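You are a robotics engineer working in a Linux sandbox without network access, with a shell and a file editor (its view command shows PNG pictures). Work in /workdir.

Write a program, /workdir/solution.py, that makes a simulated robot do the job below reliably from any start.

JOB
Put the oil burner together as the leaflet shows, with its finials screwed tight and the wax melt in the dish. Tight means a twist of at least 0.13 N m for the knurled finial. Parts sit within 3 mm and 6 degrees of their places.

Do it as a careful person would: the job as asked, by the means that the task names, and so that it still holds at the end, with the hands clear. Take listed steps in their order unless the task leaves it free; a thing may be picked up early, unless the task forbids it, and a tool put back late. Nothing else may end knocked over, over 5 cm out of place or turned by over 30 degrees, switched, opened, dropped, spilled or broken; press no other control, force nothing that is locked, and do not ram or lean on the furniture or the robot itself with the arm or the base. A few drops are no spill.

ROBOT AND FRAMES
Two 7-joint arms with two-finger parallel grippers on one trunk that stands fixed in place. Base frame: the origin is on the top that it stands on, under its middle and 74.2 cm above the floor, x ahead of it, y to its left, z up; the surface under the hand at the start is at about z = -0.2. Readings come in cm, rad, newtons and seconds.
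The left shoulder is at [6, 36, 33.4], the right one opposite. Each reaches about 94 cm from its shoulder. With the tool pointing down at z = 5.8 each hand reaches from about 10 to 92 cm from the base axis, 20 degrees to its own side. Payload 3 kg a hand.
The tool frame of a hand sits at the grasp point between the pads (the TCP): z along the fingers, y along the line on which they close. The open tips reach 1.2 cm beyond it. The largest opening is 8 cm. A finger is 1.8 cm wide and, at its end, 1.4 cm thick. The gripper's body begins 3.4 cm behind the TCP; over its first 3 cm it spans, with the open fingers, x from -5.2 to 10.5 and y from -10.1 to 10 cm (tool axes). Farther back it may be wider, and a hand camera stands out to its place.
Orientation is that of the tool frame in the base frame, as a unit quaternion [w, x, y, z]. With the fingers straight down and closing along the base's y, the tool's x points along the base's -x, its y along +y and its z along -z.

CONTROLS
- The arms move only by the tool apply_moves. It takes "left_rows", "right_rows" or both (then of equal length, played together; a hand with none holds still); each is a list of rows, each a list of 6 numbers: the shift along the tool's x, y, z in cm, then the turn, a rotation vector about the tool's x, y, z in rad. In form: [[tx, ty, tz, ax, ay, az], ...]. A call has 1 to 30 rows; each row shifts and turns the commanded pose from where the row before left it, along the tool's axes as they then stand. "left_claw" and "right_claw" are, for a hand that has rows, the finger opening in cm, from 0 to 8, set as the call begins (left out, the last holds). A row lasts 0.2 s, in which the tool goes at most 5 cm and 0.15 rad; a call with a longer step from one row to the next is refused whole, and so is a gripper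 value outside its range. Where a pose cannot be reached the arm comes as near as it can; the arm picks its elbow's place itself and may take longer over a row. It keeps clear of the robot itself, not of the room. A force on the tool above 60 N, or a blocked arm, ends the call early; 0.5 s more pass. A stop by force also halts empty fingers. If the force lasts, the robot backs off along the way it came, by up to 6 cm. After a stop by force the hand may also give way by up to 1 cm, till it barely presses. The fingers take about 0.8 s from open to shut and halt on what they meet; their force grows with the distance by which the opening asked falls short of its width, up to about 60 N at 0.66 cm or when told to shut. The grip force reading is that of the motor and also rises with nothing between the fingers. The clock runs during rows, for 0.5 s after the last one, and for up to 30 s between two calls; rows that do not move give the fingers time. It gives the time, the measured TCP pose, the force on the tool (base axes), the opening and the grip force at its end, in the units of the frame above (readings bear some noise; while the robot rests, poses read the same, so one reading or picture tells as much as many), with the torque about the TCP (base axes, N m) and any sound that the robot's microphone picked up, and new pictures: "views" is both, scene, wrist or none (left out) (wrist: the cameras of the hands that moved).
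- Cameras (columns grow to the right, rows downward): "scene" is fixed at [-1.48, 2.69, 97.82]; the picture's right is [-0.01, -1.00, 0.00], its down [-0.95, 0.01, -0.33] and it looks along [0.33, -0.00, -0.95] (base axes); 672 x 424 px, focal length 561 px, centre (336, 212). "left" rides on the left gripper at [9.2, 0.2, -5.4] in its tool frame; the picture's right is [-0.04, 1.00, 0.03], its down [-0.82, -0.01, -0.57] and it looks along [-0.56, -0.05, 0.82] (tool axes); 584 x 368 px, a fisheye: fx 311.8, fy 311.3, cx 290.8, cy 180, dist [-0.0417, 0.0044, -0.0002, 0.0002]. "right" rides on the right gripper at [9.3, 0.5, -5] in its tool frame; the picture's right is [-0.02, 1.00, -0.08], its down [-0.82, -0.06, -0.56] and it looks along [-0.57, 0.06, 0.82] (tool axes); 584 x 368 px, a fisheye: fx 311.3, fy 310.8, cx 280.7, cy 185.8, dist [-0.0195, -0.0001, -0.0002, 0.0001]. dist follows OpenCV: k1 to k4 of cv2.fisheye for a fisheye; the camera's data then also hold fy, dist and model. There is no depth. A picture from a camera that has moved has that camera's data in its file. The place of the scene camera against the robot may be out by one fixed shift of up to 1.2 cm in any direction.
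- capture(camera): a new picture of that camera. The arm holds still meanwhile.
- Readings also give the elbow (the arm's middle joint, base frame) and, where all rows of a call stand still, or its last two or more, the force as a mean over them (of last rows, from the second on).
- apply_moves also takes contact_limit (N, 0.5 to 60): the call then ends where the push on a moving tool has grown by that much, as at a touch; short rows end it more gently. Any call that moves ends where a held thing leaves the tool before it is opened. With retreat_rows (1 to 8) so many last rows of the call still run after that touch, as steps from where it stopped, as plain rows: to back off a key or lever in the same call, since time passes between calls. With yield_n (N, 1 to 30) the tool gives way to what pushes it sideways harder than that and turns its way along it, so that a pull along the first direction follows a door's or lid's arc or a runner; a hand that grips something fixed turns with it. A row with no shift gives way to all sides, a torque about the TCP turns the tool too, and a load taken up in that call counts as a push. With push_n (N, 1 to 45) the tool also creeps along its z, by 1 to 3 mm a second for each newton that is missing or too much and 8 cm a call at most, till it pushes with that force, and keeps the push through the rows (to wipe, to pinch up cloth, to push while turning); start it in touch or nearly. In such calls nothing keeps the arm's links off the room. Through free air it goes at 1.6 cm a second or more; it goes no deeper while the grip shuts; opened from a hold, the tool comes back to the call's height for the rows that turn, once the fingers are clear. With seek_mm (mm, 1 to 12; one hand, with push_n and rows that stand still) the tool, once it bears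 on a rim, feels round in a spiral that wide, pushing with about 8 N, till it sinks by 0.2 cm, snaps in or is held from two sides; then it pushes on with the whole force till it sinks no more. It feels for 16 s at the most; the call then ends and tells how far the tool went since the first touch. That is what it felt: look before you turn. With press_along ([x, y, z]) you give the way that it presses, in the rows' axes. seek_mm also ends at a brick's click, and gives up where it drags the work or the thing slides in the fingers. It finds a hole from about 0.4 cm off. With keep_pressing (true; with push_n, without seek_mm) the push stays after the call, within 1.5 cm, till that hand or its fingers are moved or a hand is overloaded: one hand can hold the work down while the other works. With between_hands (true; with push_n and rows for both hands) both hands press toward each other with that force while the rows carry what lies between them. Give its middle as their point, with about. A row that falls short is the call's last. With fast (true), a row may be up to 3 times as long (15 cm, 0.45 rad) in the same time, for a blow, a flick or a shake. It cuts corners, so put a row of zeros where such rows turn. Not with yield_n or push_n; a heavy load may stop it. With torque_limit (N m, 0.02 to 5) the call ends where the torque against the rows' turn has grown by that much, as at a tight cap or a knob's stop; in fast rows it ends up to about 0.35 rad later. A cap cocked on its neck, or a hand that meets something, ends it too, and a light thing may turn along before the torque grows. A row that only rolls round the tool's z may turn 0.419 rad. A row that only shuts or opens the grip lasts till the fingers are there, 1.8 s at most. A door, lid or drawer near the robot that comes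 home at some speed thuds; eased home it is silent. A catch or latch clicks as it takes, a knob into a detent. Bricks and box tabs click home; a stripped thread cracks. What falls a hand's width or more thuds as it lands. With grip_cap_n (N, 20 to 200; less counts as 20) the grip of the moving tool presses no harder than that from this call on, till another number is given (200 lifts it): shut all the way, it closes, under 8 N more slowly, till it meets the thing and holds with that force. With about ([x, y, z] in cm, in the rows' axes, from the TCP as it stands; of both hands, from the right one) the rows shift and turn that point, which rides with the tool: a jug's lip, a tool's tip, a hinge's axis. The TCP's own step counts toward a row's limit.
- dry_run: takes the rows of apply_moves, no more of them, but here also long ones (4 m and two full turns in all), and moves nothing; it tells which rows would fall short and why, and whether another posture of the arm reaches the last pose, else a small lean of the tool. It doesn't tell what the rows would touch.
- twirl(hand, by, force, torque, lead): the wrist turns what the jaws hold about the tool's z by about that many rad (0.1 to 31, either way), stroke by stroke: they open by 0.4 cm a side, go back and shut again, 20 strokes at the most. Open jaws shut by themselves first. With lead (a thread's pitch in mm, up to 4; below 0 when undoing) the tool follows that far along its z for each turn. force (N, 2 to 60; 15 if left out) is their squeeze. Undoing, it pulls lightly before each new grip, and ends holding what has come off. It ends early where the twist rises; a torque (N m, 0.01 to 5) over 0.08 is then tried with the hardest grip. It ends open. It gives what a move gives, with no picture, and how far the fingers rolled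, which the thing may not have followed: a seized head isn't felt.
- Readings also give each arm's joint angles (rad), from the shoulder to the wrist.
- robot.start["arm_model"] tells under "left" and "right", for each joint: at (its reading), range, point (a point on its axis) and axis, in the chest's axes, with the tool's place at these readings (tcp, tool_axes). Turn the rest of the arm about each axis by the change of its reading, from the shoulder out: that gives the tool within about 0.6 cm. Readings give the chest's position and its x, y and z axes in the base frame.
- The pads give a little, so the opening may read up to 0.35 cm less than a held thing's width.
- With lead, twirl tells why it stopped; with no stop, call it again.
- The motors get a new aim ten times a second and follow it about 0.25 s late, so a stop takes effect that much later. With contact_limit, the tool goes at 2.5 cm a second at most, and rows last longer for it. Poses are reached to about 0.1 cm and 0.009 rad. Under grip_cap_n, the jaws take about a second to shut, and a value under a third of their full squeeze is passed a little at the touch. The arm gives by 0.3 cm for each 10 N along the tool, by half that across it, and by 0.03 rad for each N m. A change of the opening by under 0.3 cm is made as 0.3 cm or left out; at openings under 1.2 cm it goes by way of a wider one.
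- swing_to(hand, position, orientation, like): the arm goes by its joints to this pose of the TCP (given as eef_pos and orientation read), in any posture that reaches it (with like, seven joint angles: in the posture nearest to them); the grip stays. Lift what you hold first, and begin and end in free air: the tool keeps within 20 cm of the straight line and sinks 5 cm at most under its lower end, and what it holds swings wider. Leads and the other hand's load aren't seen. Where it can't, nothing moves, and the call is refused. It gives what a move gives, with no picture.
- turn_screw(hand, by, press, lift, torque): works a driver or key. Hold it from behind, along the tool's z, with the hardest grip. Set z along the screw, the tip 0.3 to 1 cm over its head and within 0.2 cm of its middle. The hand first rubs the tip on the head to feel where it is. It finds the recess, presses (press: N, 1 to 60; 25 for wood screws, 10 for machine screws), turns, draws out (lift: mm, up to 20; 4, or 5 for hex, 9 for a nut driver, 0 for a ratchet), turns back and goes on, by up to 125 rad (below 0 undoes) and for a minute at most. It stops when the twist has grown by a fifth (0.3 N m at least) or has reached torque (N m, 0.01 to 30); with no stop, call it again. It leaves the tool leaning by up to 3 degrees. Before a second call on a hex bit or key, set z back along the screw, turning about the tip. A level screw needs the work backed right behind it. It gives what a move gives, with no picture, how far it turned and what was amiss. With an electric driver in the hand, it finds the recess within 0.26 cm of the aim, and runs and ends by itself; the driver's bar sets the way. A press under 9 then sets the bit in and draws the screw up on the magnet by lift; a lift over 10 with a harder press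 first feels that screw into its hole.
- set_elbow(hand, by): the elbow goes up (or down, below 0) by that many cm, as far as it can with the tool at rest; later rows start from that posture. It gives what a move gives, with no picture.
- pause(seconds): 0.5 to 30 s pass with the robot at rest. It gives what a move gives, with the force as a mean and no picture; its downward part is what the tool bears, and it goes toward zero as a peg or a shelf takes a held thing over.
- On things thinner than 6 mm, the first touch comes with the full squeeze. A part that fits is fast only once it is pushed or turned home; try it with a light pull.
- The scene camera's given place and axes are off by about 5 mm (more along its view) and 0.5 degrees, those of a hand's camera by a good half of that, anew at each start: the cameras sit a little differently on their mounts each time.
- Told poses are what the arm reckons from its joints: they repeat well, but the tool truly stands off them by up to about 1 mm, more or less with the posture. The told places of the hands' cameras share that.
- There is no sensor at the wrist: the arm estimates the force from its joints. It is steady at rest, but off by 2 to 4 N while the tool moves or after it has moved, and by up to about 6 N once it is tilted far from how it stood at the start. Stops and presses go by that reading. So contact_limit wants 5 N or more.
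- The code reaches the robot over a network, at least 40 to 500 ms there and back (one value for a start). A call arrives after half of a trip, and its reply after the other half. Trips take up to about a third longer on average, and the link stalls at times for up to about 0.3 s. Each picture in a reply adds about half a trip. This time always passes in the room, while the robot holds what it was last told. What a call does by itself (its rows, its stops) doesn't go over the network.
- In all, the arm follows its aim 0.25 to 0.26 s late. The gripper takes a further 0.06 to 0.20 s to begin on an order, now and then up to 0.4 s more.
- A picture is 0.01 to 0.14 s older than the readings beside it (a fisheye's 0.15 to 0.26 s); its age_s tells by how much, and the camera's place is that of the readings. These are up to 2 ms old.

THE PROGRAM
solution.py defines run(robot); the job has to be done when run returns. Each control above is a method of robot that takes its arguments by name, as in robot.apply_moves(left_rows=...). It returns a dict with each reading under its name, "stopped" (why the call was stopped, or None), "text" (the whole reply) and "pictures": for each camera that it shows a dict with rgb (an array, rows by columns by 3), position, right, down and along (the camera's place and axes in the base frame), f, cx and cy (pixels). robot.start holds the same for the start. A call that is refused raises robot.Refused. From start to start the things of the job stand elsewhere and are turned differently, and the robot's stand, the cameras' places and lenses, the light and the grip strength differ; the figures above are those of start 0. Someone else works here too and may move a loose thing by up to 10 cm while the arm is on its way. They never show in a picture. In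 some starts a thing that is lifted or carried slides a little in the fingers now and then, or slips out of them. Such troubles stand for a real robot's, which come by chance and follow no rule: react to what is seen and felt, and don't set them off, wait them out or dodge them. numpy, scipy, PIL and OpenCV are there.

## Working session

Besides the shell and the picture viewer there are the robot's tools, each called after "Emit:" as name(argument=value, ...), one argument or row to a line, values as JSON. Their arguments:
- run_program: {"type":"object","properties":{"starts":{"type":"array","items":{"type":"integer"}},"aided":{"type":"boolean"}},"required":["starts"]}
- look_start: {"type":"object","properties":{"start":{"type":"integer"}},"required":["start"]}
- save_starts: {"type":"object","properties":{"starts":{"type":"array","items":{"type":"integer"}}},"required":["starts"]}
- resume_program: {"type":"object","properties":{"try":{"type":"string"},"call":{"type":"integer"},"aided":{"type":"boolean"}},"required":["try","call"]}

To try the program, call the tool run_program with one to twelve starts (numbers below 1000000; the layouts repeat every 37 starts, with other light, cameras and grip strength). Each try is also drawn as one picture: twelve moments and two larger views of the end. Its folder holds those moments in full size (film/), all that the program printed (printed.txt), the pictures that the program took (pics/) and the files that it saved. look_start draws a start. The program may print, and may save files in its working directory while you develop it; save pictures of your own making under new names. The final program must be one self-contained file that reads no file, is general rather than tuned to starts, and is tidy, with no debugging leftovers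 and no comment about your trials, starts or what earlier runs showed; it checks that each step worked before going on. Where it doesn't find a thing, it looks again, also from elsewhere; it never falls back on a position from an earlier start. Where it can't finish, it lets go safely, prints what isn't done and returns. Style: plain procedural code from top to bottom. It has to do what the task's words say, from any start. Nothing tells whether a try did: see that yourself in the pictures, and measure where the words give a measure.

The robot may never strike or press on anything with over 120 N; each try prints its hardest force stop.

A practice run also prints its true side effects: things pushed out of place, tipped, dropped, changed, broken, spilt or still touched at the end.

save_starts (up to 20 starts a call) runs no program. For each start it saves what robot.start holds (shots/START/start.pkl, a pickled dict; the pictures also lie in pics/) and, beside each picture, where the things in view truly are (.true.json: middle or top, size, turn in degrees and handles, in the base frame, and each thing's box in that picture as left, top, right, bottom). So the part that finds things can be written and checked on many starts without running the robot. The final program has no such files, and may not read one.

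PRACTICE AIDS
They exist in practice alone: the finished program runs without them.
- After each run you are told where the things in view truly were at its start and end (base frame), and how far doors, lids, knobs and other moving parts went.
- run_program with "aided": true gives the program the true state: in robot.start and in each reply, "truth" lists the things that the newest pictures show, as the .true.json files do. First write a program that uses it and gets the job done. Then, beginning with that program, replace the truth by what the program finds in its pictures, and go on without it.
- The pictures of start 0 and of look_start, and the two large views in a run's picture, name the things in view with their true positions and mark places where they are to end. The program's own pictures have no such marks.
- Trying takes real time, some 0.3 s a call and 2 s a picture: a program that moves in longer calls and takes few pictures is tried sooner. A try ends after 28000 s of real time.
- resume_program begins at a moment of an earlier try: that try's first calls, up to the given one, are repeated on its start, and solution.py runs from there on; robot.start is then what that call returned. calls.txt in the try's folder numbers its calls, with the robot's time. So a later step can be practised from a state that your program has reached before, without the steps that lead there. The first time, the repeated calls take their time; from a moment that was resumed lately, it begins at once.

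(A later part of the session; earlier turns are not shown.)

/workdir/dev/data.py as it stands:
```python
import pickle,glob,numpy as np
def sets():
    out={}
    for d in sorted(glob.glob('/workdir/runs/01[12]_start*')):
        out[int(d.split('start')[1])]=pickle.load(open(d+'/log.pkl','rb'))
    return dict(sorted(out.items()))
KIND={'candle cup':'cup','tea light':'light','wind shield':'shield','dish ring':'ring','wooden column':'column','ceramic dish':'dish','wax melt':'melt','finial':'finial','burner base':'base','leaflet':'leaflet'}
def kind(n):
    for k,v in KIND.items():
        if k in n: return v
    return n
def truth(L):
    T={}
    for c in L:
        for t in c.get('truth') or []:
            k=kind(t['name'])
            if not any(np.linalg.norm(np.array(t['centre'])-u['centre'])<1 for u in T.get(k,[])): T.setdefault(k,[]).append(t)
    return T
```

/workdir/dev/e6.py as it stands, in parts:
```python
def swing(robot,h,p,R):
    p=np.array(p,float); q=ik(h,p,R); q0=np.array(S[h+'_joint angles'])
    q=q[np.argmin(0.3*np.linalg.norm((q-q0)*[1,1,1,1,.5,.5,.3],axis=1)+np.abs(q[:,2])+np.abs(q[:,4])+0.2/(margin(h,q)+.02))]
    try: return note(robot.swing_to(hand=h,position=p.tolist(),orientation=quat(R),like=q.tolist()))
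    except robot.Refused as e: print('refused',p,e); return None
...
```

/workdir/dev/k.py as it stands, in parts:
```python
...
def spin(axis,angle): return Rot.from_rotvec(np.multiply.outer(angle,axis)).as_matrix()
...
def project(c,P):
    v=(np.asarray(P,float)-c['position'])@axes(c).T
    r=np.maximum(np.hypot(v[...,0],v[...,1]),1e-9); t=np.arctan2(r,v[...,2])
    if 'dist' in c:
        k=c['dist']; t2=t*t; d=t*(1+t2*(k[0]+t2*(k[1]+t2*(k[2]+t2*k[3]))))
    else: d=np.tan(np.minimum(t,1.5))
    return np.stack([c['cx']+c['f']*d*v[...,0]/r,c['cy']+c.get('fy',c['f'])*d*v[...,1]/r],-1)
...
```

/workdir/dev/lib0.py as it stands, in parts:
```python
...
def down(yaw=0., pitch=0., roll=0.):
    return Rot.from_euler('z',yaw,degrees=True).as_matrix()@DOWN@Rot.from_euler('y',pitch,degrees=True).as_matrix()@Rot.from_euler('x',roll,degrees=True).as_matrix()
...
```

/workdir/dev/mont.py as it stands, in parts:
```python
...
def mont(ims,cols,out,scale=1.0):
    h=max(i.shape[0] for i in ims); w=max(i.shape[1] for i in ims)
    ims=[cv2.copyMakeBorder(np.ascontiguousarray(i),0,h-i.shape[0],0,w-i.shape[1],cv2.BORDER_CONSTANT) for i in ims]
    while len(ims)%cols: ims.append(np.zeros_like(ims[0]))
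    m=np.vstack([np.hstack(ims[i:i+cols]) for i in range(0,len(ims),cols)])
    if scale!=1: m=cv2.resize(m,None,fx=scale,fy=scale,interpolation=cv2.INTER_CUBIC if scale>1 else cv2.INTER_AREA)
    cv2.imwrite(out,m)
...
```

View /workdir/v/a.png

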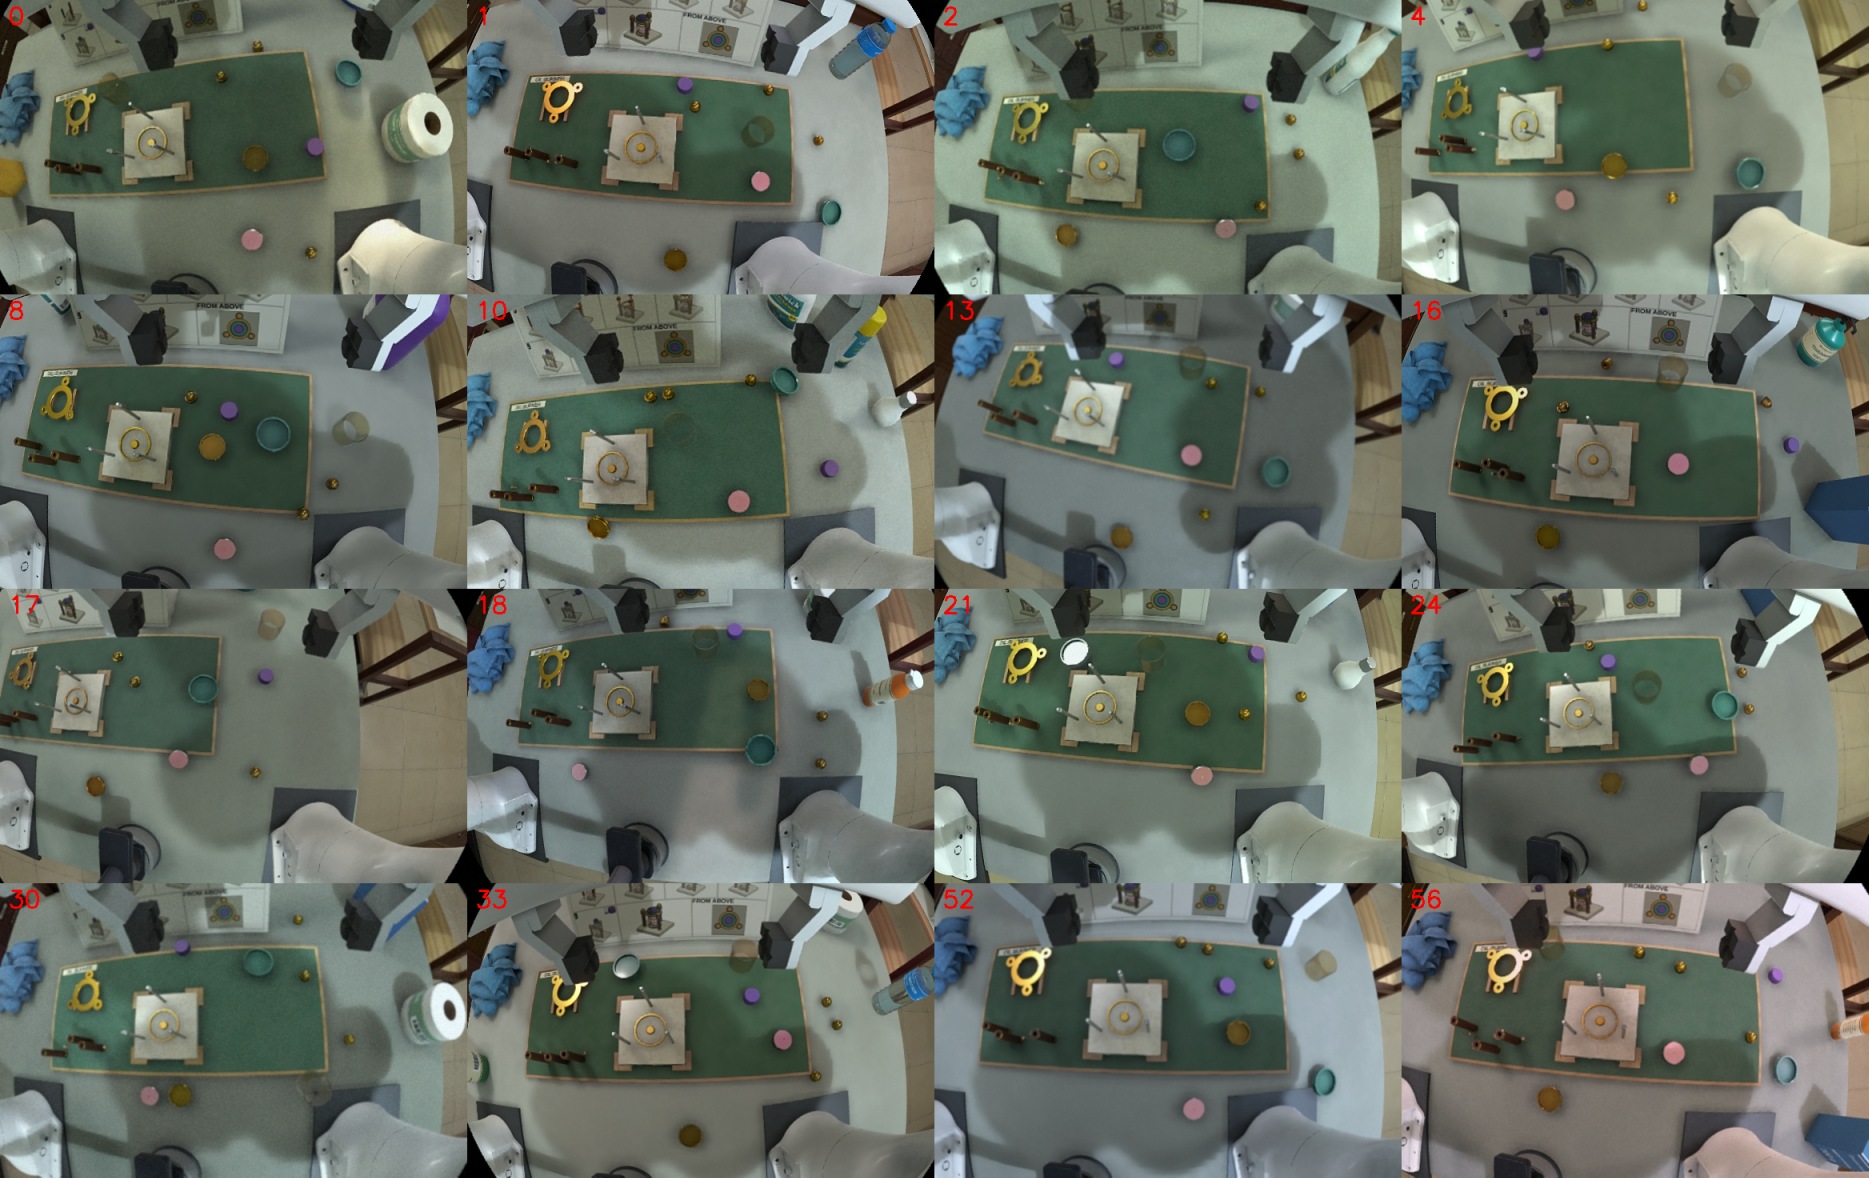

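```bash
cd /workdir/dev && python3 - <<'E'
from fit0 import *
e=np.load('x0.npy')[15:21]
L=pickle.load(open('../runs/005_start0/log.pkl','rb'))
print([(i,c['tag'],c['hand'],c['gap']) for i,c in enumerate(L)])
L7=pickle.load(open('../runs/007_start0/log.pkl','rb'))
print([(i,c['tag'],c['hand'],c['gap']) for i,c in enumerate(L7)])
L8=pickle.load(open('../runs/008_start0/log.pkl','rb'))
print([(i,c['tag'],c['hand'],c['gap']) for i,c in enumerate(L8)])
E
ls ../runs/004_start0/pics ../runs/006_start0/pics ../runs/006_start0
```

```text
[(0, 'base', 'right', 8.01), (1, 'base', 'right', 8.01), (2, 'base', 'right', 8.01), (3, 'base', 'right', 8.01), (4, 'base', 'right', 8.01), (5, 'base', 'right', 8.01), (6, 'base', 'right', 8.01), (7, 'base', 'right', 8.01), (8, 'base', 'right', 8.01), (9, 'base', 'right', 8.01), (10, 'base', 'right', 8.01), (11, 'base', 'right', 8.01), (12, 'base', 'right', 8.01), (13, 'finger', 'right', 8.01), (14, 'finger', 'right', 6.01), (15, 'finger', 'right', 4.0), (16, 'finger', 'right', 2.0), (17, 'finger', 'right', 0.0), (18, 'finger', 'right', 8.01), (19, 'cup', 'right', 8.01), (20, 'cup', 'right', 8.01), (21, 'light', 'right', 8.01), (22, 'light', 'right', 8.01), (23, 'melt', 'right', 8.01), (24, 'melt', 'right', 8.01), (25, 'dish', 'right', 8.01), (26, 'dish', 'right', 8.01), (27, 'finial', 'right', 8.01), (28, 'finial', 'right', 8.01), (29, 'tilted', 'right', 8.01), (30, 'tilted', 'right', 8.01)]
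[(0, 'obs', 'left', 8.01), (1, 'pre', 'right', 6.5), (2, 'held', 'right', 0.0), (3, 'cup side', 'left', 8.01), (4, 'cup over', 'right', 0.0), (5, 'cup done', 'right', 0.81), (6, 'pre', 'right', 5.98), (7, 'held', 'right', 3.3), (8, 'light side', 'left', 8.01), (9, 'light over', 'right', 3.3), (10, 'light done', 'right', 4.08), (11, 'pre', 'right', 7.49), (12, 'held', 'right', 4.97), (13, 'shield over', 'right', 4.97), (14, 'shield done', 'right', 5.77), (15, 'pre', 'right', 4.21), (16, 'held', 'right', 1.48), (17, 'column over', 'right', 1.48), (18, 'pre', 'right', 3.98), (19, 'held', 'right', 1.46), (20, 'column over', 'right', 1.46), (21, 'pre', 'right', 3.95), (22, 'held', 'right', 1.51), (23, 'column over', 'right', 1.51), (24, 'ring', 'right', 2.63), (25, 'ring', 'right', 2.63), (26, 'ring', 'right', 2.63)]
[(0, 'pre', 'right', 8.01), (1, 'held', 'right', 7.23), (2, 'ring over', 'right', 7.23), (3, 'ring done', 'right', 8.01), (4, 'obs', 'left', 8.01), (5, 'pre', 'right', 4.81), (6, 'held', 'right', 1.85), (7, 'finial side', 'left', 8.01), (8, 'finial over', 'right', 1.85), (9, 'finial done', 'right', 3.02), (10, 'pre', 'right', 7.96), (11, 'held', 'right', 5.49), (12, 'dish side', 'left', 8.01), (13, 'dish over', 'right', 5.49), (14, 'dish done', 'right', 6.29), (15, 'pre', 'right', 5.98), (16, 'held', 'right', 2.7), (17, 'melt side', 'left', 8.01), (18, 'melt over', 'right', 2.7), (19, 'melt done', 'right', 3.51), (20, 'pre', 'right', 6.01), (21, 'held', 'right', 4.13), (22, 'cup side', 'left', 8.01), (23, 'cup under', 'left', 8.01)]
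../runs/004_start0/pics:
000_left.json
000_left.png
000_right.json
000_right.png
000_scene.json
000_scene.png
006_left.json
006_left.png
010_left.json
010_left.png
014_left.json
014_left.png
017_left.json
017_left.png
021_left.json
021_left.png
023_left.json
023_left.png

../runs/006_start0:
calls.txt
film
film.png
log.pkl
pics
printed.txt
solution.py

../runs/006_start0/pics:
000_left.json
000_left.png
000_right.json
000_right.png
000_scene.json
000_scene.png
003_left.json
003_left.png
008_left.json
008_left.png
011_left.json
011_left.png
015_left.json
015_left.png
021_left.json
021_left.png
023_left.json
023_left.png
027_left.json
027_left.png
041_right.json
041_right.png
044_left.json
044_left.png
057_left.json
057_left.png
058_right.json
058_right.png
063_left.json
063_left.png
064_right.json
064_right.png
076_right.json
076_right.png
078_left.json
078_left.png
084_left.json
084_left.png
085_right.json
085_right.png
090_left.json
090_left.png
091_right.json
091_right.png
109_right.json
109_right.png
111_left.json
111_left.png
125_left.json
125_left.png
126_right.json
126_right.png
130_left.json
130_left.png
131_right.json
131_right.png
```

```bash
cd /workdir/dev && python3 - <<'E'
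from fit0 import *
e=np.load('x0.npy')[15:21]
L7=pickle.load(open('../runs/007_start0/log.pkl','rb'))
L8=pickle.load(open('../runs/008_start0/log.pkl','rb'))
ims=[c['rgb'][::-1,::-1,::-1] for c in [L7[i] for i in (9,10,13,14,16,17)]+[L8[i] for i in (0,2,3,8,9,13,14,18,19,21)]]
mont(ims,4,'../v/a.png',.8)
ims=[]
for c in [L8[7],L8[12]]:
    # side view of the right hand, drawn in its y-z plane with a 1 cm grid
    R=down(90); p=np.array([33,-3,21.]); y,z=np.meshgrid(np.arange(-11,11,.025),np.arange(-8,4,.025))
    uv=project(c,p+y[...,None]*R[:,1]+z[...,None]*R[:,2]).astype(np.float32)
    im=cv2.remap(c['rgb'],uv[...,0],uv[...,1],cv2.INTER_CUBIC)[...,::-1].copy(); im[::40,::4]=(0,0,255); im[::4,::40]=(0,0,255); im[320]=255; im[:,440]=255; ims.append(im)
mont(ims,2,'../v/b.png')
E
```

```text
(no output)
```

View /workdir/v/a.png

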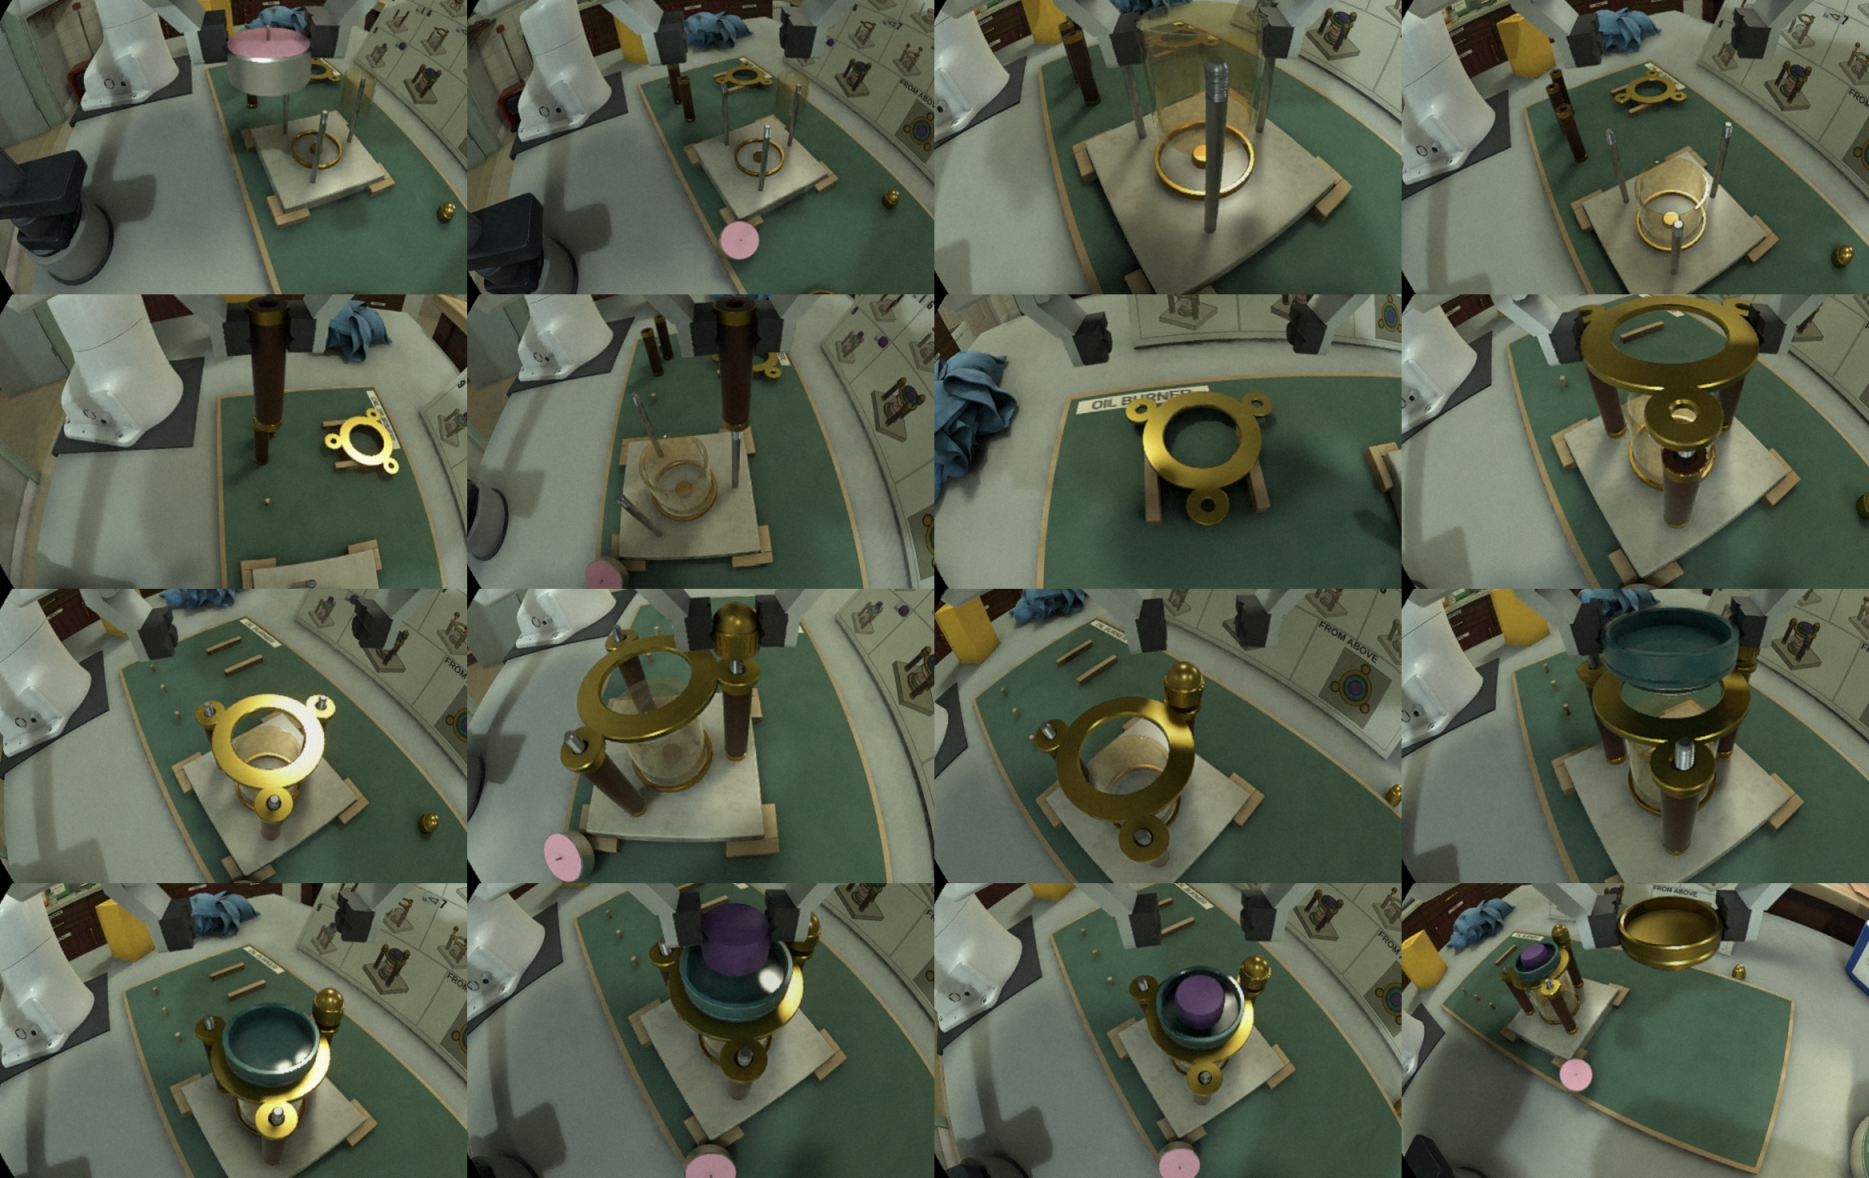

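View /workdir/v/b.png

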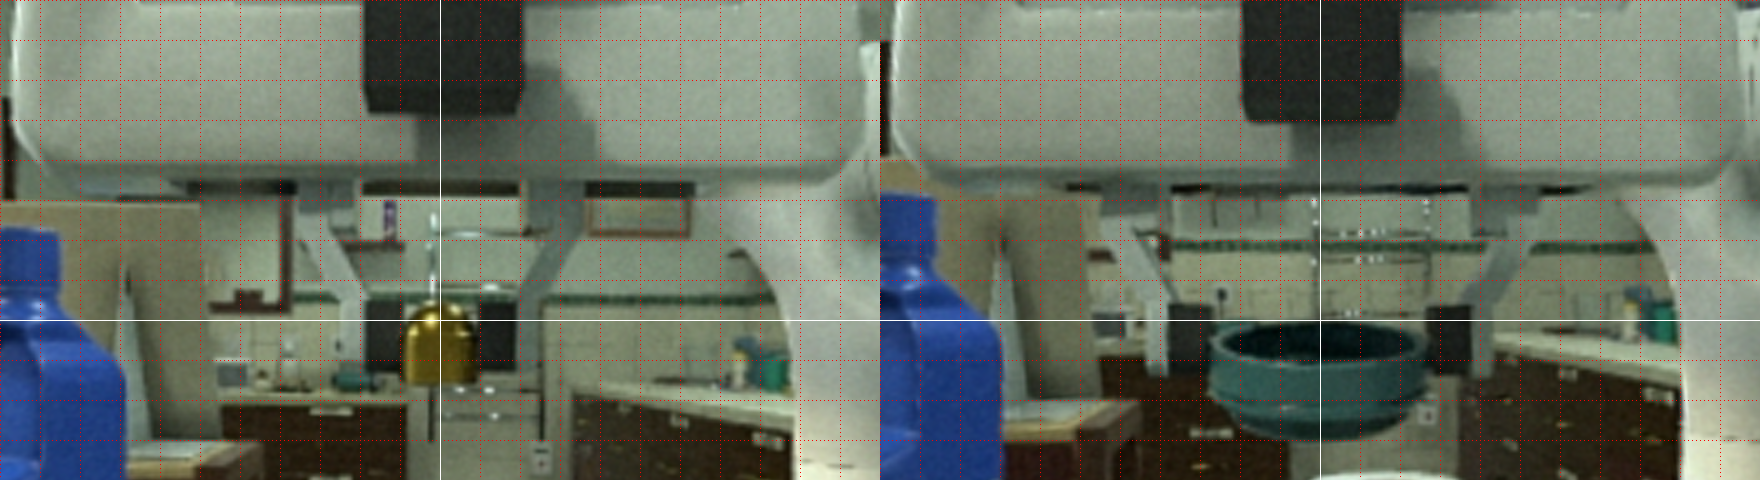

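```bash
cd /workdir/dev && python3 - <<'E'
from data import *
from k import *
np.set_printoptions(precision=2,suppress=True,linewidth=220)
D=sets()
def chroma(c):
    l=np.log(cv2.GaussianBlur(c['rgb'].astype(np.float32),(0,0),1)+6); return np.dstack([l[...,0]-l[...,1],l[...,2]-l[...,1],l[...,1]])
def samp(c,m,P):
    uv=project(c,P); ok=(uv>3).all(-1)&(uv[:,0]<580)&(uv[:,1]<260); return m[uv[ok,1].astype(int),uv[ok,0].astype(int)]
for s,L in D.items():
    T=truth(L); b=T['green work board'][0]; tz=b['foot_top_z'][0]
    V=[c for c in L if c['hand']=='right']; M=[chroma(c) for c in V]
    g=np.array([[x,y,tz] for x in range(7,13) for y in range(-18,19)])
    w=[np.median(v,0) for c,m in zip(V,M) if len(v:=samp(c,m,g))>100]; W=np.median(w,0)
    o=f'{s} W{W} sd{np.std(w,0)} '
    for k,dz in (('cup',.3),('light',.8),('dish',.2),('melt',.8),('finial',0),('column',0),('shield',0)):
        v=np.vstack([samp(c,m,np.array([t['centre'] for t in T[k]])+[0,0,dz]) for c,m in zip(V,M)]); o+=k[:3]+str((np.median(v,0)-W)[:2])
    v=np.vstack([samp(c,m,np.array(b['centre'])+[[x,y,.4] for x in (-8,0,8) for y in (-25,-20,-15,12)]) for c,m in zip(V,M)]); o+='brd'+str(np.median(v,0)-W)
    print(o)
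    Rb=spin(np.array([0,0,1.]),np.radians(b['yaw']+90)); print('    ',Rb.T@(np.array(b['centre'])-T['base'][0]['centre']),b['size'],b['yaw'],T['base'][0]['yaw'],T['base'][0]['size'],'leaf',Rb.T@(np.array(T['leaflet'][0]['centre'])-b['centre']),T['leaflet'][0]['yaw'],T['leaflet'][0]['size'])
E
```

```text
0 W[-0.08 -0.12  4.82] sd[0.01 0.03 0.12] cup[ 0.21 -0.79]lig[0.37 0.14]dis[-0.33  0.07]mel[0.37 0.49]fin[ 0.23 -0.77]col[ 0.34 -0.31]shi[-0.11 -0.22]brd[-0.17 -0.13 -0.48]
     [ 3.41  0.02 -4.8 ] [59.3, 24.9, 2.2] -87.0 -87.0 [11.9, 11.9, 10.0] leaf [27.88  2.74 12.1 ] -88.0 [42.0, 19.3, 26.5]
1 W[-0.01 -0.08  4.68] sd[0.  0.  0.1] cup[ 0.31 -1.39]lig[0.41 0.16]dis[-0.43  0.  ]mel[0.29 0.59]fin[ 0.31 -1.02]col[ 0.5  -0.38]shi[-0.3  -0.14]brd[-0.28 -0.16 -0.24]
     [ 3.3  -0.02 -4.7 ] [58.2, 24.4, 2.2] -88.0 -88.0 [11.7, 11.7, 9.8] leaf [27.09 -0.85 12.2 ] -93.0 [42.0, 19.3, 26.5]
2 W[-0.13 -0.12  5.08] sd[0.01 0.02 0.16] cup[ 0.32 -0.72]lig[0.33 0.06]dis[-0.36  0.04]mel[0.27 0.44]fin[ 0.29 -0.79]col[ 0.3  -0.32]shi[ 0.01 -0.22]brd[-0.23 -0.14 -0.54]
     [ 3.4  0.  -5. ] [61.5, 25.8, 2.3] -90.0 -90.0 [12.4, 12.4, 10.4] leaf [27.2  3.6 12.2] -87.0 [42.0, 19.3, 26.5]
4 W[-0.07 -0.13  4.87] sd[0.01 0.02 0.13] cup[ 0.2  -0.95]lig[0.28 0.08]dis[-0.33  0.03]mel[0.28 0.5 ]fin[ 0.29 -1.  ]col[ 0.52 -0.2 ]shi[-0.01  0.03]brd[-0.24 -0.14 -0.41]
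     [ 3.31  0.03 -4.7 ] [58.8, 24.7, 2.2] -87.0 -87.0 [11.9, 11.9, 10.0] leaf [27.69  2.95 12.2 ] -85.0 [42.0, 19.3, 26.5]
8 W[-0.08 -0.01  4.93] sd[0.   0.03 0.21] cup[ 0.29 -0.85]lig[0.34 0.06]dis[-0.33 -0.03]mel[0.3  0.52]fin[ 0.23 -0.66]col[ 0.38 -0.5 ]shi[ 0.   -0.05]brd[-0.25 -0.19 -0.62]
     [ 3.41 -0.02 -4.8 ] [59.9, 25.1, 2.2] -93.0 -93.0 [12.1, 12.1, 10.1] leaf [25.82 -3.55 12.1 ] -94.0 [42.0, 19.3, 26.5]
10 W[-0.07 -0.04  5.05] sd[0.01 0.03 0.22] cup[ 0.38 -1.51]lig[0.43 0.02]dis[-0.46 -0.04]mel[0.34 0.49]fin[ 0.25 -0.95]col[ 0.49 -0.3 ]shi[-0.24 -0.18]brd[-0.27 -0.17 -0.62]
     [ 3.5   0.04 -4.9 ] [61.0, 25.6, 2.3] -89.0 -89.0 [12.3, 12.3, 10.3] leaf [26.41  0.34 12.1 ] -92.0 [42.0, 19.3, 26.5]
13 W[-0.09 -0.01  4.83] sd[0.01 0.01 0.12] cup[ 0.29 -0.83]lig[0.34 0.11]dis[-0.38 -0.06]mel[0.29 0.48]fin[ 0.21 -1.17]col[ 0.31 -0.25]shi[ 0.02 -0.31]brd[-0.2  -0.15 -0.42]
     [ 3.52 -0.03 -4.9 ] [61.8, 25.9, 2.3] -96.0 -96.0 [12.5, 12.5, 10.5] leaf [26.06  2.74 12.1 ] -94.0 [42.0, 19.3, 26.5]
16 W[-0.04 -0.08  4.45] sd[0.01 0.01 0.07] cup[ 0.26 -1.59]lig[0.4  0.19]dis[-0.53  0.06]mel[0.21 0.6 ]fin[ 0.3  -0.54]col[ 0.41 -0.33]shi[ 0.11 -0.08]brd[-0.25 -0.12 -0.  ]
     [ 3.31  0.03 -4.8 ] [59.6, 25.0, 2.2] -94.0 -94.0 [12.0, 12.0, 10.1] leaf [28.    0.96 12.2 ] -95.0 [42.0, 19.3, 26.5]
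17 W[-0.08 -0.09  4.89] sd[0.   0.01 0.1 ] cup[ 0.41 -0.82]lig[0.35 0.14]dis[-0.39  0.01]mel[0.32 0.54]fin[ 0.26 -0.7 ]col[ 0.45 -0.21]shi[ 0.01 -0.02]brd[-0.18 -0.06 -0.35]
     [ 3.3   0.08 -4.6 ] [57.6, 24.1, 2.1] -88.0 -88.0 [11.6, 11.6, 9.7] leaf [24.42  3.15 12.2 ] -91.0 [42.0, 19.3, 26.5]
18 W[-0.09  0.    5.06] sd[0.01 0.01 0.15] cup[ 0.26 -0.72]lig[0.29 0.05]dis[-0.41 -0.02]mel[0.37 0.53]fin[ 0.25 -0.71]col[ 0.43 -0.25]shi[-0.19 -0.19]brd[-0.15 -0.18 -0.69]
     [ 3.3  -0.02 -4.7 ] [58.9, 24.7, 2.2] -88.0 -88.0 [11.9, 11.9, 10.0] leaf [26.32  0.18 12.2 ] -85.0 [42.0, 19.3, 26.5]
21 W[-0.1  -0.07  4.97] sd[0.   0.03 0.26] cup[ 0.31 -0.94]lig[ 0.38 -0.02]dis[-0.31  0.03]mel[0.3  0.49]fin[ 0.23 -1.06]col[ 0.37 -0.5 ]shi[-0.22 -0.22]brd[-0.23 -0.19 -0.46]
     [ 3.31  0.03 -4.8 ] [58.7, 24.6, 2.2] -94.0 -94.0 [11.8, 11.8, 9.9] leaf [25.    3.75 12.2 ] -95.0 [42.0, 19.3, 26.5]
24 W[-0.06 -0.06  4.78] sd[0.01 0.01 0.19] cup[ 0.27 -0.69]lig[0.33 0.11]dis[-0.43 -0.05]mel[0.23 0.48]fin[ 0.26 -0.6 ]col[ 0.39 -0.29]shi[-0.25 -0.17]brd[-0.27 -0.16 -0.44]
     [ 3.32 -0.01 -4.8 ] [59.2, 24.8, 2.2] -83.0 -83.0 [11.9, 11.9, 10.0] leaf [26.68 -0.15 12.2 ] -82.0 [42.0, 19.3, 26.5]
30 W[-0.11 -0.05  4.98] sd[0.01 0.02 0.23] cup[ 0.24 -1.08]lig[0.32 0.11]dis[-0.33 -0.06]mel[0.28 0.47]fin[ 0.22 -0.97]col[ 0.37 -0.23]shi[ 0.15 -0.15]brd[-0.24 -0.13 -0.41]
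     [ 3.3   0.04 -4.7 ] [58.4, 24.5, 2.2] -89.0 -89.0 [11.8, 11.8, 9.9] leaf [25.52  1.15 12.2 ] -90.0 [42.0, 19.3, 26.5]
33 W[-0.04 -0.07  4.98] sd[0.02 0.01 0.15] cup[ 0.25 -0.88]lig[0.45 0.21]dis[-0.27 -0.01]mel[0.27 0.61]fin[ 0.21 -0.79]col[ 0.29 -0.24]shi[ 0.15 -0.19]brd[-0.22 -0.18 -0.56]
     [ 3.3   0.02 -4.8 ] [59.9, 25.1, 2.2] -92.0 -92.0 [12.1, 12.1, 10.1] leaf [26.01 -2.69 12.1 ] -92.0 [42.0, 19.3, 26.5]
52 W[-0.08 -0.01  4.69] sd[0.01 0.02 0.23] cup[ 0.27 -0.74]lig[0.36 0.09]dis[-0.38  0.01]mel[0.29 0.55]fin[ 0.24 -0.68]col[ 0.29 -0.19]shi[ 0.09 -0.16]brd[-0.22 -0.12 -0.36]
     [ 3.4   0.08 -4.9 ] [60.3, 25.3, 2.2] -93.0 -93.0 [12.2, 12.2, 10.2] leaf [26.75 -2.1  12.2 ] -90.0 [42.0, 19.3, 26.5]
56 W[ 0.05 -0.06  4.82] sd[0.   0.03 0.09] cup[ 0.31 -0.76]lig[0.33 0.05]dis[-0.35  0.12]mel[0.31 0.58]fin[ 0.24 -0.8 ]col[ 0.5  -0.18]shi[ 0.15 -0.26]brd[-0.2  -0.11 -0.28]
     [ 3.5  -0.06 -4.9 ] [61.5, 25.8, 2.3] -89.0 -89.0 [12.4, 12.4, 10.4] leaf [26.37  3.64 12.1 ] -87.0 [42.0, 19.3, 26.5]
```

```bash
mkdir -p /workdir/src && cd /workdir/src && cat > a_head.py <<'E'
"""Put the oil burner together with the right arm and its hand camera.

Lengths are in cm and, unless a name says otherwise, in the base frame.
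A part's own frame sits in the middle of its foot, with z along its axis.
"""
import time
from types import SimpleNamespace as Record

import cv2
import numpy as np
from scipy import ndimage
from scipy.optimize import least_squares
from scipy.spatial.transform import Rotation

X, Y, Z = np.eye(3)

# Nominal sizes; the common scale of the kit is measured on its base.
BOARD_HALF, BOARD_THICK, BOARD_AHEAD = np.array([12.5, 29.8]), 0.85, 3.37
PLATE_HALF, PLATE_THICK = 6.0, 1.5
GALLERY_RADIUS, GALLERY_HEIGHT, GALLERY_WIRE = 2.77, 0.35, 0.2
ROD_CIRCLE, ROD_RADIUS, ROD_HEIGHT = 4.53, 0.27, 8.56
LUG_RADIUS, HOLE_RADIUS, RAIL_HEIGHT = 1.06, 0.385, 1.0
LEAFLET_HALF, LEAFLET_HEIGHT, LEAFLET_LEAN = 21.0, 26.5, np.radians(27)
E
cat > b_geom.py <<'E'


# ---------------------------------------------------------------- geometry

def unit(v):
    return v / np.maximum(np.linalg.norm(v, axis=-1, keepdims=True), 1e-9)


def flat(v):
    """Horizontal length."""
    return np.hypot(v[..., 0], v[..., 1])


def turn(vector):
    return Rotation.from_rotvec(vector).as_matrix()


def turn_of(matrix):
    return Rotation.from_matrix(matrix).as_rotvec()


def spin(axis, angle):
    return turn(np.multiply.outer(angle, axis))


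def heading(angle):
    return np.stack([np.cos(angle), np.sin(angle), np.zeros_like(angle)], -1)


def around(count):
    return heading(np.arange(count) * 2 * np.pi / count)


def grid(*axes):
    return np.stack(np.meshgrid(*axes, indexing="ij"), -1).astype(float)


def down(yaw, pitch=0.0):
    """Tool axes with the fingers down; a positive pitch (degrees) raises the camera."""
    return spin(Z, np.radians(yaw)) @ np.diag([-1.0, 1.0, -1.0]) @ spin(Y, np.radians(pitch))


def tilt(axes):
    """Degrees by which the z axis leans."""
    return np.degrees(np.arccos(np.clip(axes[2, 2], -1, 1)))


def changed(record, **fields):
    return Record(**{**vars(record), **fields})


def to_world(thing, points):
    return thing.p + thing.scale * np.asarray(points) @ thing.R.T


def to_local(thing, points):
    return (points - thing.p) @ thing.R / thing.scale
E
cat > c_view.py <<'E'


# ---------------------------------------------------------------- pictures

def make_view(picture, p, R, gap):
    """A picture with the pose of the tool, and the camera's told place on the tool."""
    rgb = picture["rgb"].astype(np.float32)
    light = np.log(cv2.GaussianBlur(rgb, (0, 0), 0.8) + 6)
    axes = np.array([picture["right"], picture["down"], picture["along"]], float)
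    return Record(tone=np.sqrt(rgb), tint=light[..., [0, 2]] - light[..., [1]], p=p, R=R, gap=gap,
                  told_eye=(np.array(picture["position"]) - p) @ R, told_axes=axes @ R,
                  focal=np.array([picture["f"], picture["fy"]]), dist=picture["dist"],
                  centre=np.array([picture["cx"], picture["cy"]]))


def aimed(view, mount):
    """The view with its camera put right by the mount's shift and turn."""
    return changed(view, eye=view.p + view.R @ (view.told_eye + mount[:3]),
                   axes=view.told_axes @ turn(mount[3:]).T @ view.R.T)


def masked(view):
    """The view with a mask of the pixels that the hand and the lens rim leave open."""
    clear = np.ones(view.tone.shape[:2], np.float32)
    for side in (-1, 1):
        for profile in ([(0, 1.2), (1.5, 1.2), (1.5, -0.6), (0, -0.6)],
                        [(0.8, -0.6), (1.5, 0), (2.7, -2.2), (2.7, -4), (1, -4)]):
            corners = np.array([(x, side * (view.gap / 2 + y), z) for y, z in profile for x in (-1, 1)])
            hull = cv2.convexHull(pixels(view, view.p + corners @ view.R.T).astype(np.int32))
            cv2.fillConvexPoly(clear, hull, 0)
    rows, columns = np.indices(clear.shape)
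    clear[np.hypot(columns - view.centre[0], rows - view.centre[1]) > 1.02 * view.focal[0]] = 0
    return changed(view, clear=cv2.erode(clear, np.ones((9, 9)), borderValue=0))


def pixels(view, points):
    v = (points - view.eye) @ view.axes.T
    radius = np.maximum(flat(v), 1e-9)
    angle = np.arctan2(radius, v[..., 2])
    bent = angle * np.polyval(np.r_[view.dist[::-1], 1], np.minimum(angle, 1.3) ** 2)
    return view.centre + view.focal * v[..., :2] * (bent / radius)[..., None]


def sample(image, spots):
    """The image's values at these pixel positions, zero outside it."""
    count = spots.size // 2
    table = np.zeros((count // 1024 + 1, 1024, 2), np.float32)
    table.reshape(-1, 2)[:count] = spots.reshape(-1, 2)
    values = cv2.remap(image, table, None, cv2.INTER_LINEAR)
    return values.reshape(table.size // 2, -1)[:count].reshape(spots.shape[:-1] + image.shape[2:])


def mean_over_views(views, images, points):
    """The mean of what the views show at these points, and how many of them see each."""
    total, count = 0.0, 0.0
    for view, image in zip(views, images):
        spots = pixels(view, points)
        seen = sample(view.clear, spots)
        total, count = total + (sample(image, spots).T * seen.T).T, count + seen
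    return (total.T / np.maximum(count, 1).T).T, count


def median_tint(views, points):
    tints = []
    for view in views:
        spots = pixels(view, points)
        tints.append(sample(view.tint, spots)[sample(view.clear, spots) > 0.5])
    return np.median(np.concatenate(tints), axis=0)
E
cat > d_fit.py <<'E'


# ---------------------------------------------------------------- fitting outlines

def circle(centre, radius, spokes):
    """Edge points, each a row of its place and its direction."""
    return np.hstack([centre + radius * spokes, np.cross(Z, spokes)])


def flanks(centre, radius, heights, eye):
    """The two edges of an upright cylinder as seen from the eye."""
    toward = eye - centre
    half = np.arccos(min(radius / flat(toward), 1))
    sides = heading(np.arctan2(toward[1], toward[0]) + np.array([half, -half]))
    return np.array([np.r_[centre + radius * side + h * Z, way * Z]
                     for side, way in zip(sides, (1, -1)) for h in heights])


def base_outline(base, eye):
    edges = [[np.r_[PLATE_HALF * side + t * np.cross(Z, side), np.cross(Z, side)]
              for side in around(4) for t in np.linspace(-3.2, 3.2, 14)]]
    if base.bare:
        wire = circle(GALLERY_HEIGHT * Z, GALLERY_RADIUS, around(40))
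        across = np.hstack([GALLERY_WIRE * unit(np.cross(wire[:, 3:], wire[:, :3] - eye)), np.zeros((40, 3))])
        edges += [wire + across, wire - across]
        edges += [flanks(ROD_CIRCLE * spoke, ROD_RADIUS, np.linspace(0.5, 8.2, 16), eye) for spoke in around(3)]
    return np.vstack(edges)


def trace(view, thing):
    """The thing's edge points in its own frame, their pixels, and the normals there."""
    edges = thing.outline(thing, to_local(thing, view.eye))
    spots = pixels(view, to_world(thing, edges[:, :3]))
    along = unit(pixels(view, to_world(thing, edges[:, :3] + 0.01 * edges[:, 3:])) - spots)
    return edges[:, :3], spots, along[:, ::-1] * [-1, 1]


def nearest_edges(view, spots, normals, reach):
    """How far along its normal each spot lies from a sharp edge, and the weight of that edge."""
    steps = np.arange(-reach - 1, reach + 1.01, 0.25)
    strips = (spots[:, None, None] + steps[:, None, None] * normals[:, None, None]
              + np.arange(-1.5, 2)[:, None] * (normals[:, ::-1] * [-1, 1])[:, None, None])
    profiles = sample(view.tone, strips).mean(2)
    slope = 4 * np.linalg.norm(ndimage.gaussian_filter1d(profiles, 2.5, axis=1, order=1), axis=2)
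    before, here, after = slope[:, :-2], slope[:, 1:-1], slope[:, 2:]
    merit = (here >= before) * (here > after) * np.sqrt(here) * np.exp(-0.85 * (steps[1:-1] / reach) ** 2)
    best = np.arange(len(spots)), merit.argmax(1)
    between = (before - after)[best] / (2 * (before - 2 * here + after)[best] - 1e-9)
    weight = np.minimum(here[best] / 0.4, 1) * (merit[best] > 0) * sample(view.clear, spots)
    return steps[1:-1][best[1]] + 0.25 * np.clip(between, -1, 1), weight


def nudged(thing, by):
    return changed(thing, p=thing.p + by[:3], R=turn(by[3:6]) @ thing.R, scale=thing.scale + by[6])


def fit_edges(views, thing, spread, reaches, mount=None):
    """Draw the thing's outline onto the edges in the views.

    spread says how free its shift, turn and scale are, then the camera's mount if one is given.
    Gives the thing and the mount.
    """
    spread = np.array(spread, float)
    free = np.flatnonzero(spread)

    def state(values):
        by = np.zeros(13)
        by[free] = values * spread[free]
        if mount is None:
            return nudged(thing, by), None, views
        return nudged(thing, by), mount + by[7:], [aimed(view, mount + by[7:]) for view in views]

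    def across(values, traces):
        moved, _, seen_from = state(values)
        return np.concatenate([((pixels(view, to_world(moved, points)) - spots) * normals).sum(1)
                               for view, (points, spots, normals) in zip(seen_from, traces)])

    values = np.zeros(len(free))
    for reach in reaches:
        moved, _, seen_from = state(values)
        traces = [trace(view, moved) for view in seen_from]
        offset, weight = np.hstack([nearest_edges(view, spots, normals, reach)
                                    for view, (_, spots, normals) in zip(views, traces)])
        slopes = np.stack([across(values + 0.001 * axis, traces) / 0.001 for axis in np.eye(len(free))], 1)
        step = np.zeros(len(free))
        for tolerance in np.geomspace(reach / 2, max(0.4, reach / 6), 6):
            trust = weight ** 2 / (1 + ((offset - slopes @ step) / tolerance) ** 2) / 4
            step = np.linalg.solve(slopes.T * trust @ slopes + np.eye(len(free)), slopes.T @ (trust * offset) - values)
        values = values + step
    return state(values)[:2]


def edge_share(views, thing):
    """The share of the thing's visible outline that lies on edges."""
    hits, seen = 0.0, 1e-9
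    for view in views:
        _, spots, normals = trace(view, thing)
        offset, weight = nearest_edges(view, spots, normals, 3)
        hits += (np.sqrt(weight) * np.exp(-0.5 * offset ** 2)).sum()
        seen += sample(view.clear, spots).sum()
    return hits / seen


# ---------------------------------------------------------------- board and base

def find_board(views, white):
    """A first guess of the burner's base from the green board that it sits on, or None."""
    points = grid(np.arange(5, 60, 0.4), np.arange(-55, 58, 0.4), 0.4)[:, :, 0]
    greens = [(((view.tint - white).sum(2) < -0.15) & (view.tint[..., 0] - white[0] < -0.07)).astype(np.float32)
              for view in views]
    green = mean_over_views(views, greens, points)[0] > 0.5
    labels, count = ndimage.label(ndimage.binary_opening(green, iterations=2))
    if count == 0:
        return None
    largest = labels == np.bincount(labels[labels > 0]).argmax()
    centre, sides, angle = cv2.minAreaRect(points[largest][:, :2].astype(np.float32))
    if np.abs(np.sort(sides) - 2 * BOARD_HALF).max() > 7:
        return None
    R = spin(Z, np.radians((angle + 45) % 90 - 45))
    return Record(p=np.r_[centre, 0.4 + PLATE_THICK] - BOARD_AHEAD * R[:, 0], R=R, scale=1.0,
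                  outline=base_outline, bare=True)


def calibrate(views, base):
    """Fit the bare base and the camera's true mount together, starting from the brass gallery."""
    shifts = grid(np.arange(-2.5, 2.5, 0.1), np.arange(-2.5, 2.5, 0.1), GALLERY_HEIGHT).reshape(-1, 3)
    sightings = []
    for view in views:
        spots = [pixels(view, base.p + shifts[:, None] + (GALLERY_RADIUS + out) * around(24)) for out in (0, -0.7, 0.7)]
        on, inside, outside = [sample(view.tint[..., 0] - view.tint[..., 1], ring) for ring in spots]
        score = (np.clip(on - np.maximum(inside, outside), -0.3, 0.3) * sample(view.clear, spots[0])).mean(1)
        if score.max() > 0.1:
            sightings.append((view, pixels(view, base.p + shifts[score.argmax()])))

    def misses(values):
        centre = base.p + values[:3] + GALLERY_HEIGHT * Z
        return np.concatenate([pixels(aimed(view, values[3:]), centre) - spot for view, spot in sightings]
                              + [values / np.repeat([2, 0.4, 0.01], 3)])

    values = least_squares(misses, np.zeros(9), loss="soft_l1").x
    spread = [0.5, 0.5, 0.5, 0, 0, 0.03, 0.03] + [0.3] * 3 + [0.01] * 3
    return fit_edges(views, changed(base, p=base.p + values[:3]), spread, (6, 5, 4, 3, 2, 2), values[3:])
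E
cd ../dev && cat > load.py <<'E'
import glob,types,sys
m=types.ModuleType('sol'); src=''.join(open(f).read() for f in sorted(glob.glob('/workdir/src/[a-z]_*.py')))
open('/workdir/dev/sol.py','w').write(src)
from sol import *
np.set_printoptions(precision=2,suppress=True,linewidth=220)
E
cat > t1.py <<'E'
from load import *
from data import *
D=sets(); C={}
for s,L in D.items():
    T=truth(L); t0=time.time()
    V=[masked(aimed(make_view(c,c['p'],c['R'],c['gap']),np.zeros(6))) for c in L if c['hand']=='right' and c['tag'] in('survey','base')]
    white=median_tint(V[:4],grid(np.arange(7,14),np.arange(-20,21),-.4))
    b0=find_board(V[:4],white)
    if b0 is None: print(s,'no board'); continue
    b,m=calibrate(V,b0); V=[masked(aimed(v,m)) for v in V]; tb=T['base'][0]
    tp=np.r_[tb['centre'][:2],tb['foot_top_z'][0]+1.5*b.scale]
    print(s,b0.p-tp,b.p-tp,round(np.degrees(turn_of(b.R)[2])-tb['yaw']-90,1),round(b.scale,3),round(T['green work board'][0]['size'][0]/b.scale,2),m[:3],np.degrees(m[3:]),np.array([edge_share([v],b) for v in V]),round(time.time()-t0,1))
    C[s]=(white,m,b.p,b.R,b.scale)
pickle.dump(C,open('calib.pkl','wb'))
E
python3 t1.py
```

```text
0 [-0.41 -0.08 -0.19] [ 0.02  0.01 -0.01] -0.1 0.995 59.61 [-0.5   0.2   0.09] [-0.11 -0.12 -0.19] [0.89 0.91 0.87 0.8  0.84 0.79 0.92 0.91] 0.5
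1 [ 0.07 -0.24  0.54] [ 0.02 -0.06  0.34] -0.4 0.976 59.66 [ 0.03 -0.02 -0.03] [-0.22  0.17  0.09] [0.94 0.9  0.9  0.89] 0.2
2 [-0.57 -0.8   0.05] [-0.02 -0.06 -0.06] -0.4 1.034 59.5 [-0.14  0.15 -0.45] [-0.27 -0.15  0.18] [0.93 0.93 0.88 0.78 0.89 0.81 0.9  0.89] 0.4
4 [-0.22  0.32 -0.38] [ 0.02  0.02 -0.  ] -0.4 0.986 59.61 [ 0.06 -0.09 -0.09] [-0.07 -0.17  0.12] [0.92 0.89 0.89 0.8  0.86 0.77 0.88 0.89] 0.4
8 [ 0.14 -0.05 -0.2 ] [ 0.01  0.09 -0.18] -0.4 1.002 59.75 [ 0.14  0.02 -0.3 ] [-0.08  0.16 -0.02] [0.93 0.93 0.86 0.84 0.89 0.79 0.91 0.89] 0.4
10 [ 1.32 -2.68  0.17] [-0.05  0.03 -0.07] -0.5 1.023 59.65 [ 0.34 -0.21 -0.55] [-0.09  0.15  0.12] [0.92 0.93 0.86 0.85 0.9  0.8  0.93 0.9 ] 0.4
13 [ 0.31 -0.44  0.24] [-0.06 -0.03 -0.11] -0.4 1.043 59.24 [ 0.38 -0.35 -0.3 ] [ 0.  -0.1 -0.3] [0.94 0.88 0.83 0.81 0.87 0.79 0.91 0.89] 0.4
16 [-0.14 -0.19 -0.4 ] [-0.14 -0.17 -0.58] 0.4 0.999 59.66 [ 0.04 -0.01  0.01] [-0.02 -0.02  0.01] [0.93 0.87 0.87 0.91 0.86] 0.3
17 [-0.33 -0.49 -0.25] [-0.05  0.03 -0.03] 0.1 0.966 59.66 [ 0.26  0.13 -0.24] [-0.21 -0.2  -0.  ] [0.91 0.97 0.94 0.87 0.89 0.74 0.93 0.91] 0.4
18 [-2.03 -0.08 -0.18] [0.03 0.01 0.02] -0.1 0.987 59.67 [-0.12  0.01 -0.05] [-0.25 -0.08 -0.02] [0.96 0.91 0.89 0.83 0.92 0.8  0.92 0.91] 0.4
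21 [-0.19  0.26 -0.07] [-0.04 -0.02 -0.08] 0.1 0.983 59.7 [ 0.16 -0.12 -0.1 ] [ 0.16 -0.11  0.06] [0.94 0.91 0.89 0.84 0.89 0.8  0.92 0.87] 0.4
24 [-0.46 -1.16  0.11] [ 0.02 -0.02 -0.06] -0.0 0.995 59.48 [ 0.14  0.02 -0.64] [-0.1  -0.27 -0.06] [0.92 0.91 0.87 0.83 0.89 0.8  0.9  0.89] 0.4
30 [-0.35 -0.25  0.43] [ 0.07  0.05 -0.01] -0.4 0.983 59.42 [-0.32  0.22  0.11] [ 0.01 -0.23 -0.1 ] [0.91 0.9  0.87 0.75 0.87 0.73 0.88 0.85] 0.4
33 [-0.44  0.18  0.19] [-0.04 -0.01 -0.04] -0.4 1.007 59.48 [-0.15 -0.61 -0.35] [-0.24 -0.48  0.02] [0.96 0.88 0.85 0.8  0.84 0.82 0.94 0.9 ] 0.4
52 [-0.24 -0.63 -0.02] [ 0.03  0.   -0.05] 0.3 1.015 59.39 [-0.15  0.5   0.17] [-0.08 -0.37 -0.2 ] [0.92 0.84 0.82 0.85 0.87 0.68 0.89 0.84] 0.4
56 [ 0.01 -0.17  0.35] [-0.01 -0.06 -0.02] 0.4 1.032 59.58 [ 0.06 -0.22 -0.15] [-0.15 -0.09 -0.09] [0.95 0.87 0.85 0.88 0.9  0.77 0.88 0.88] 0.4
```

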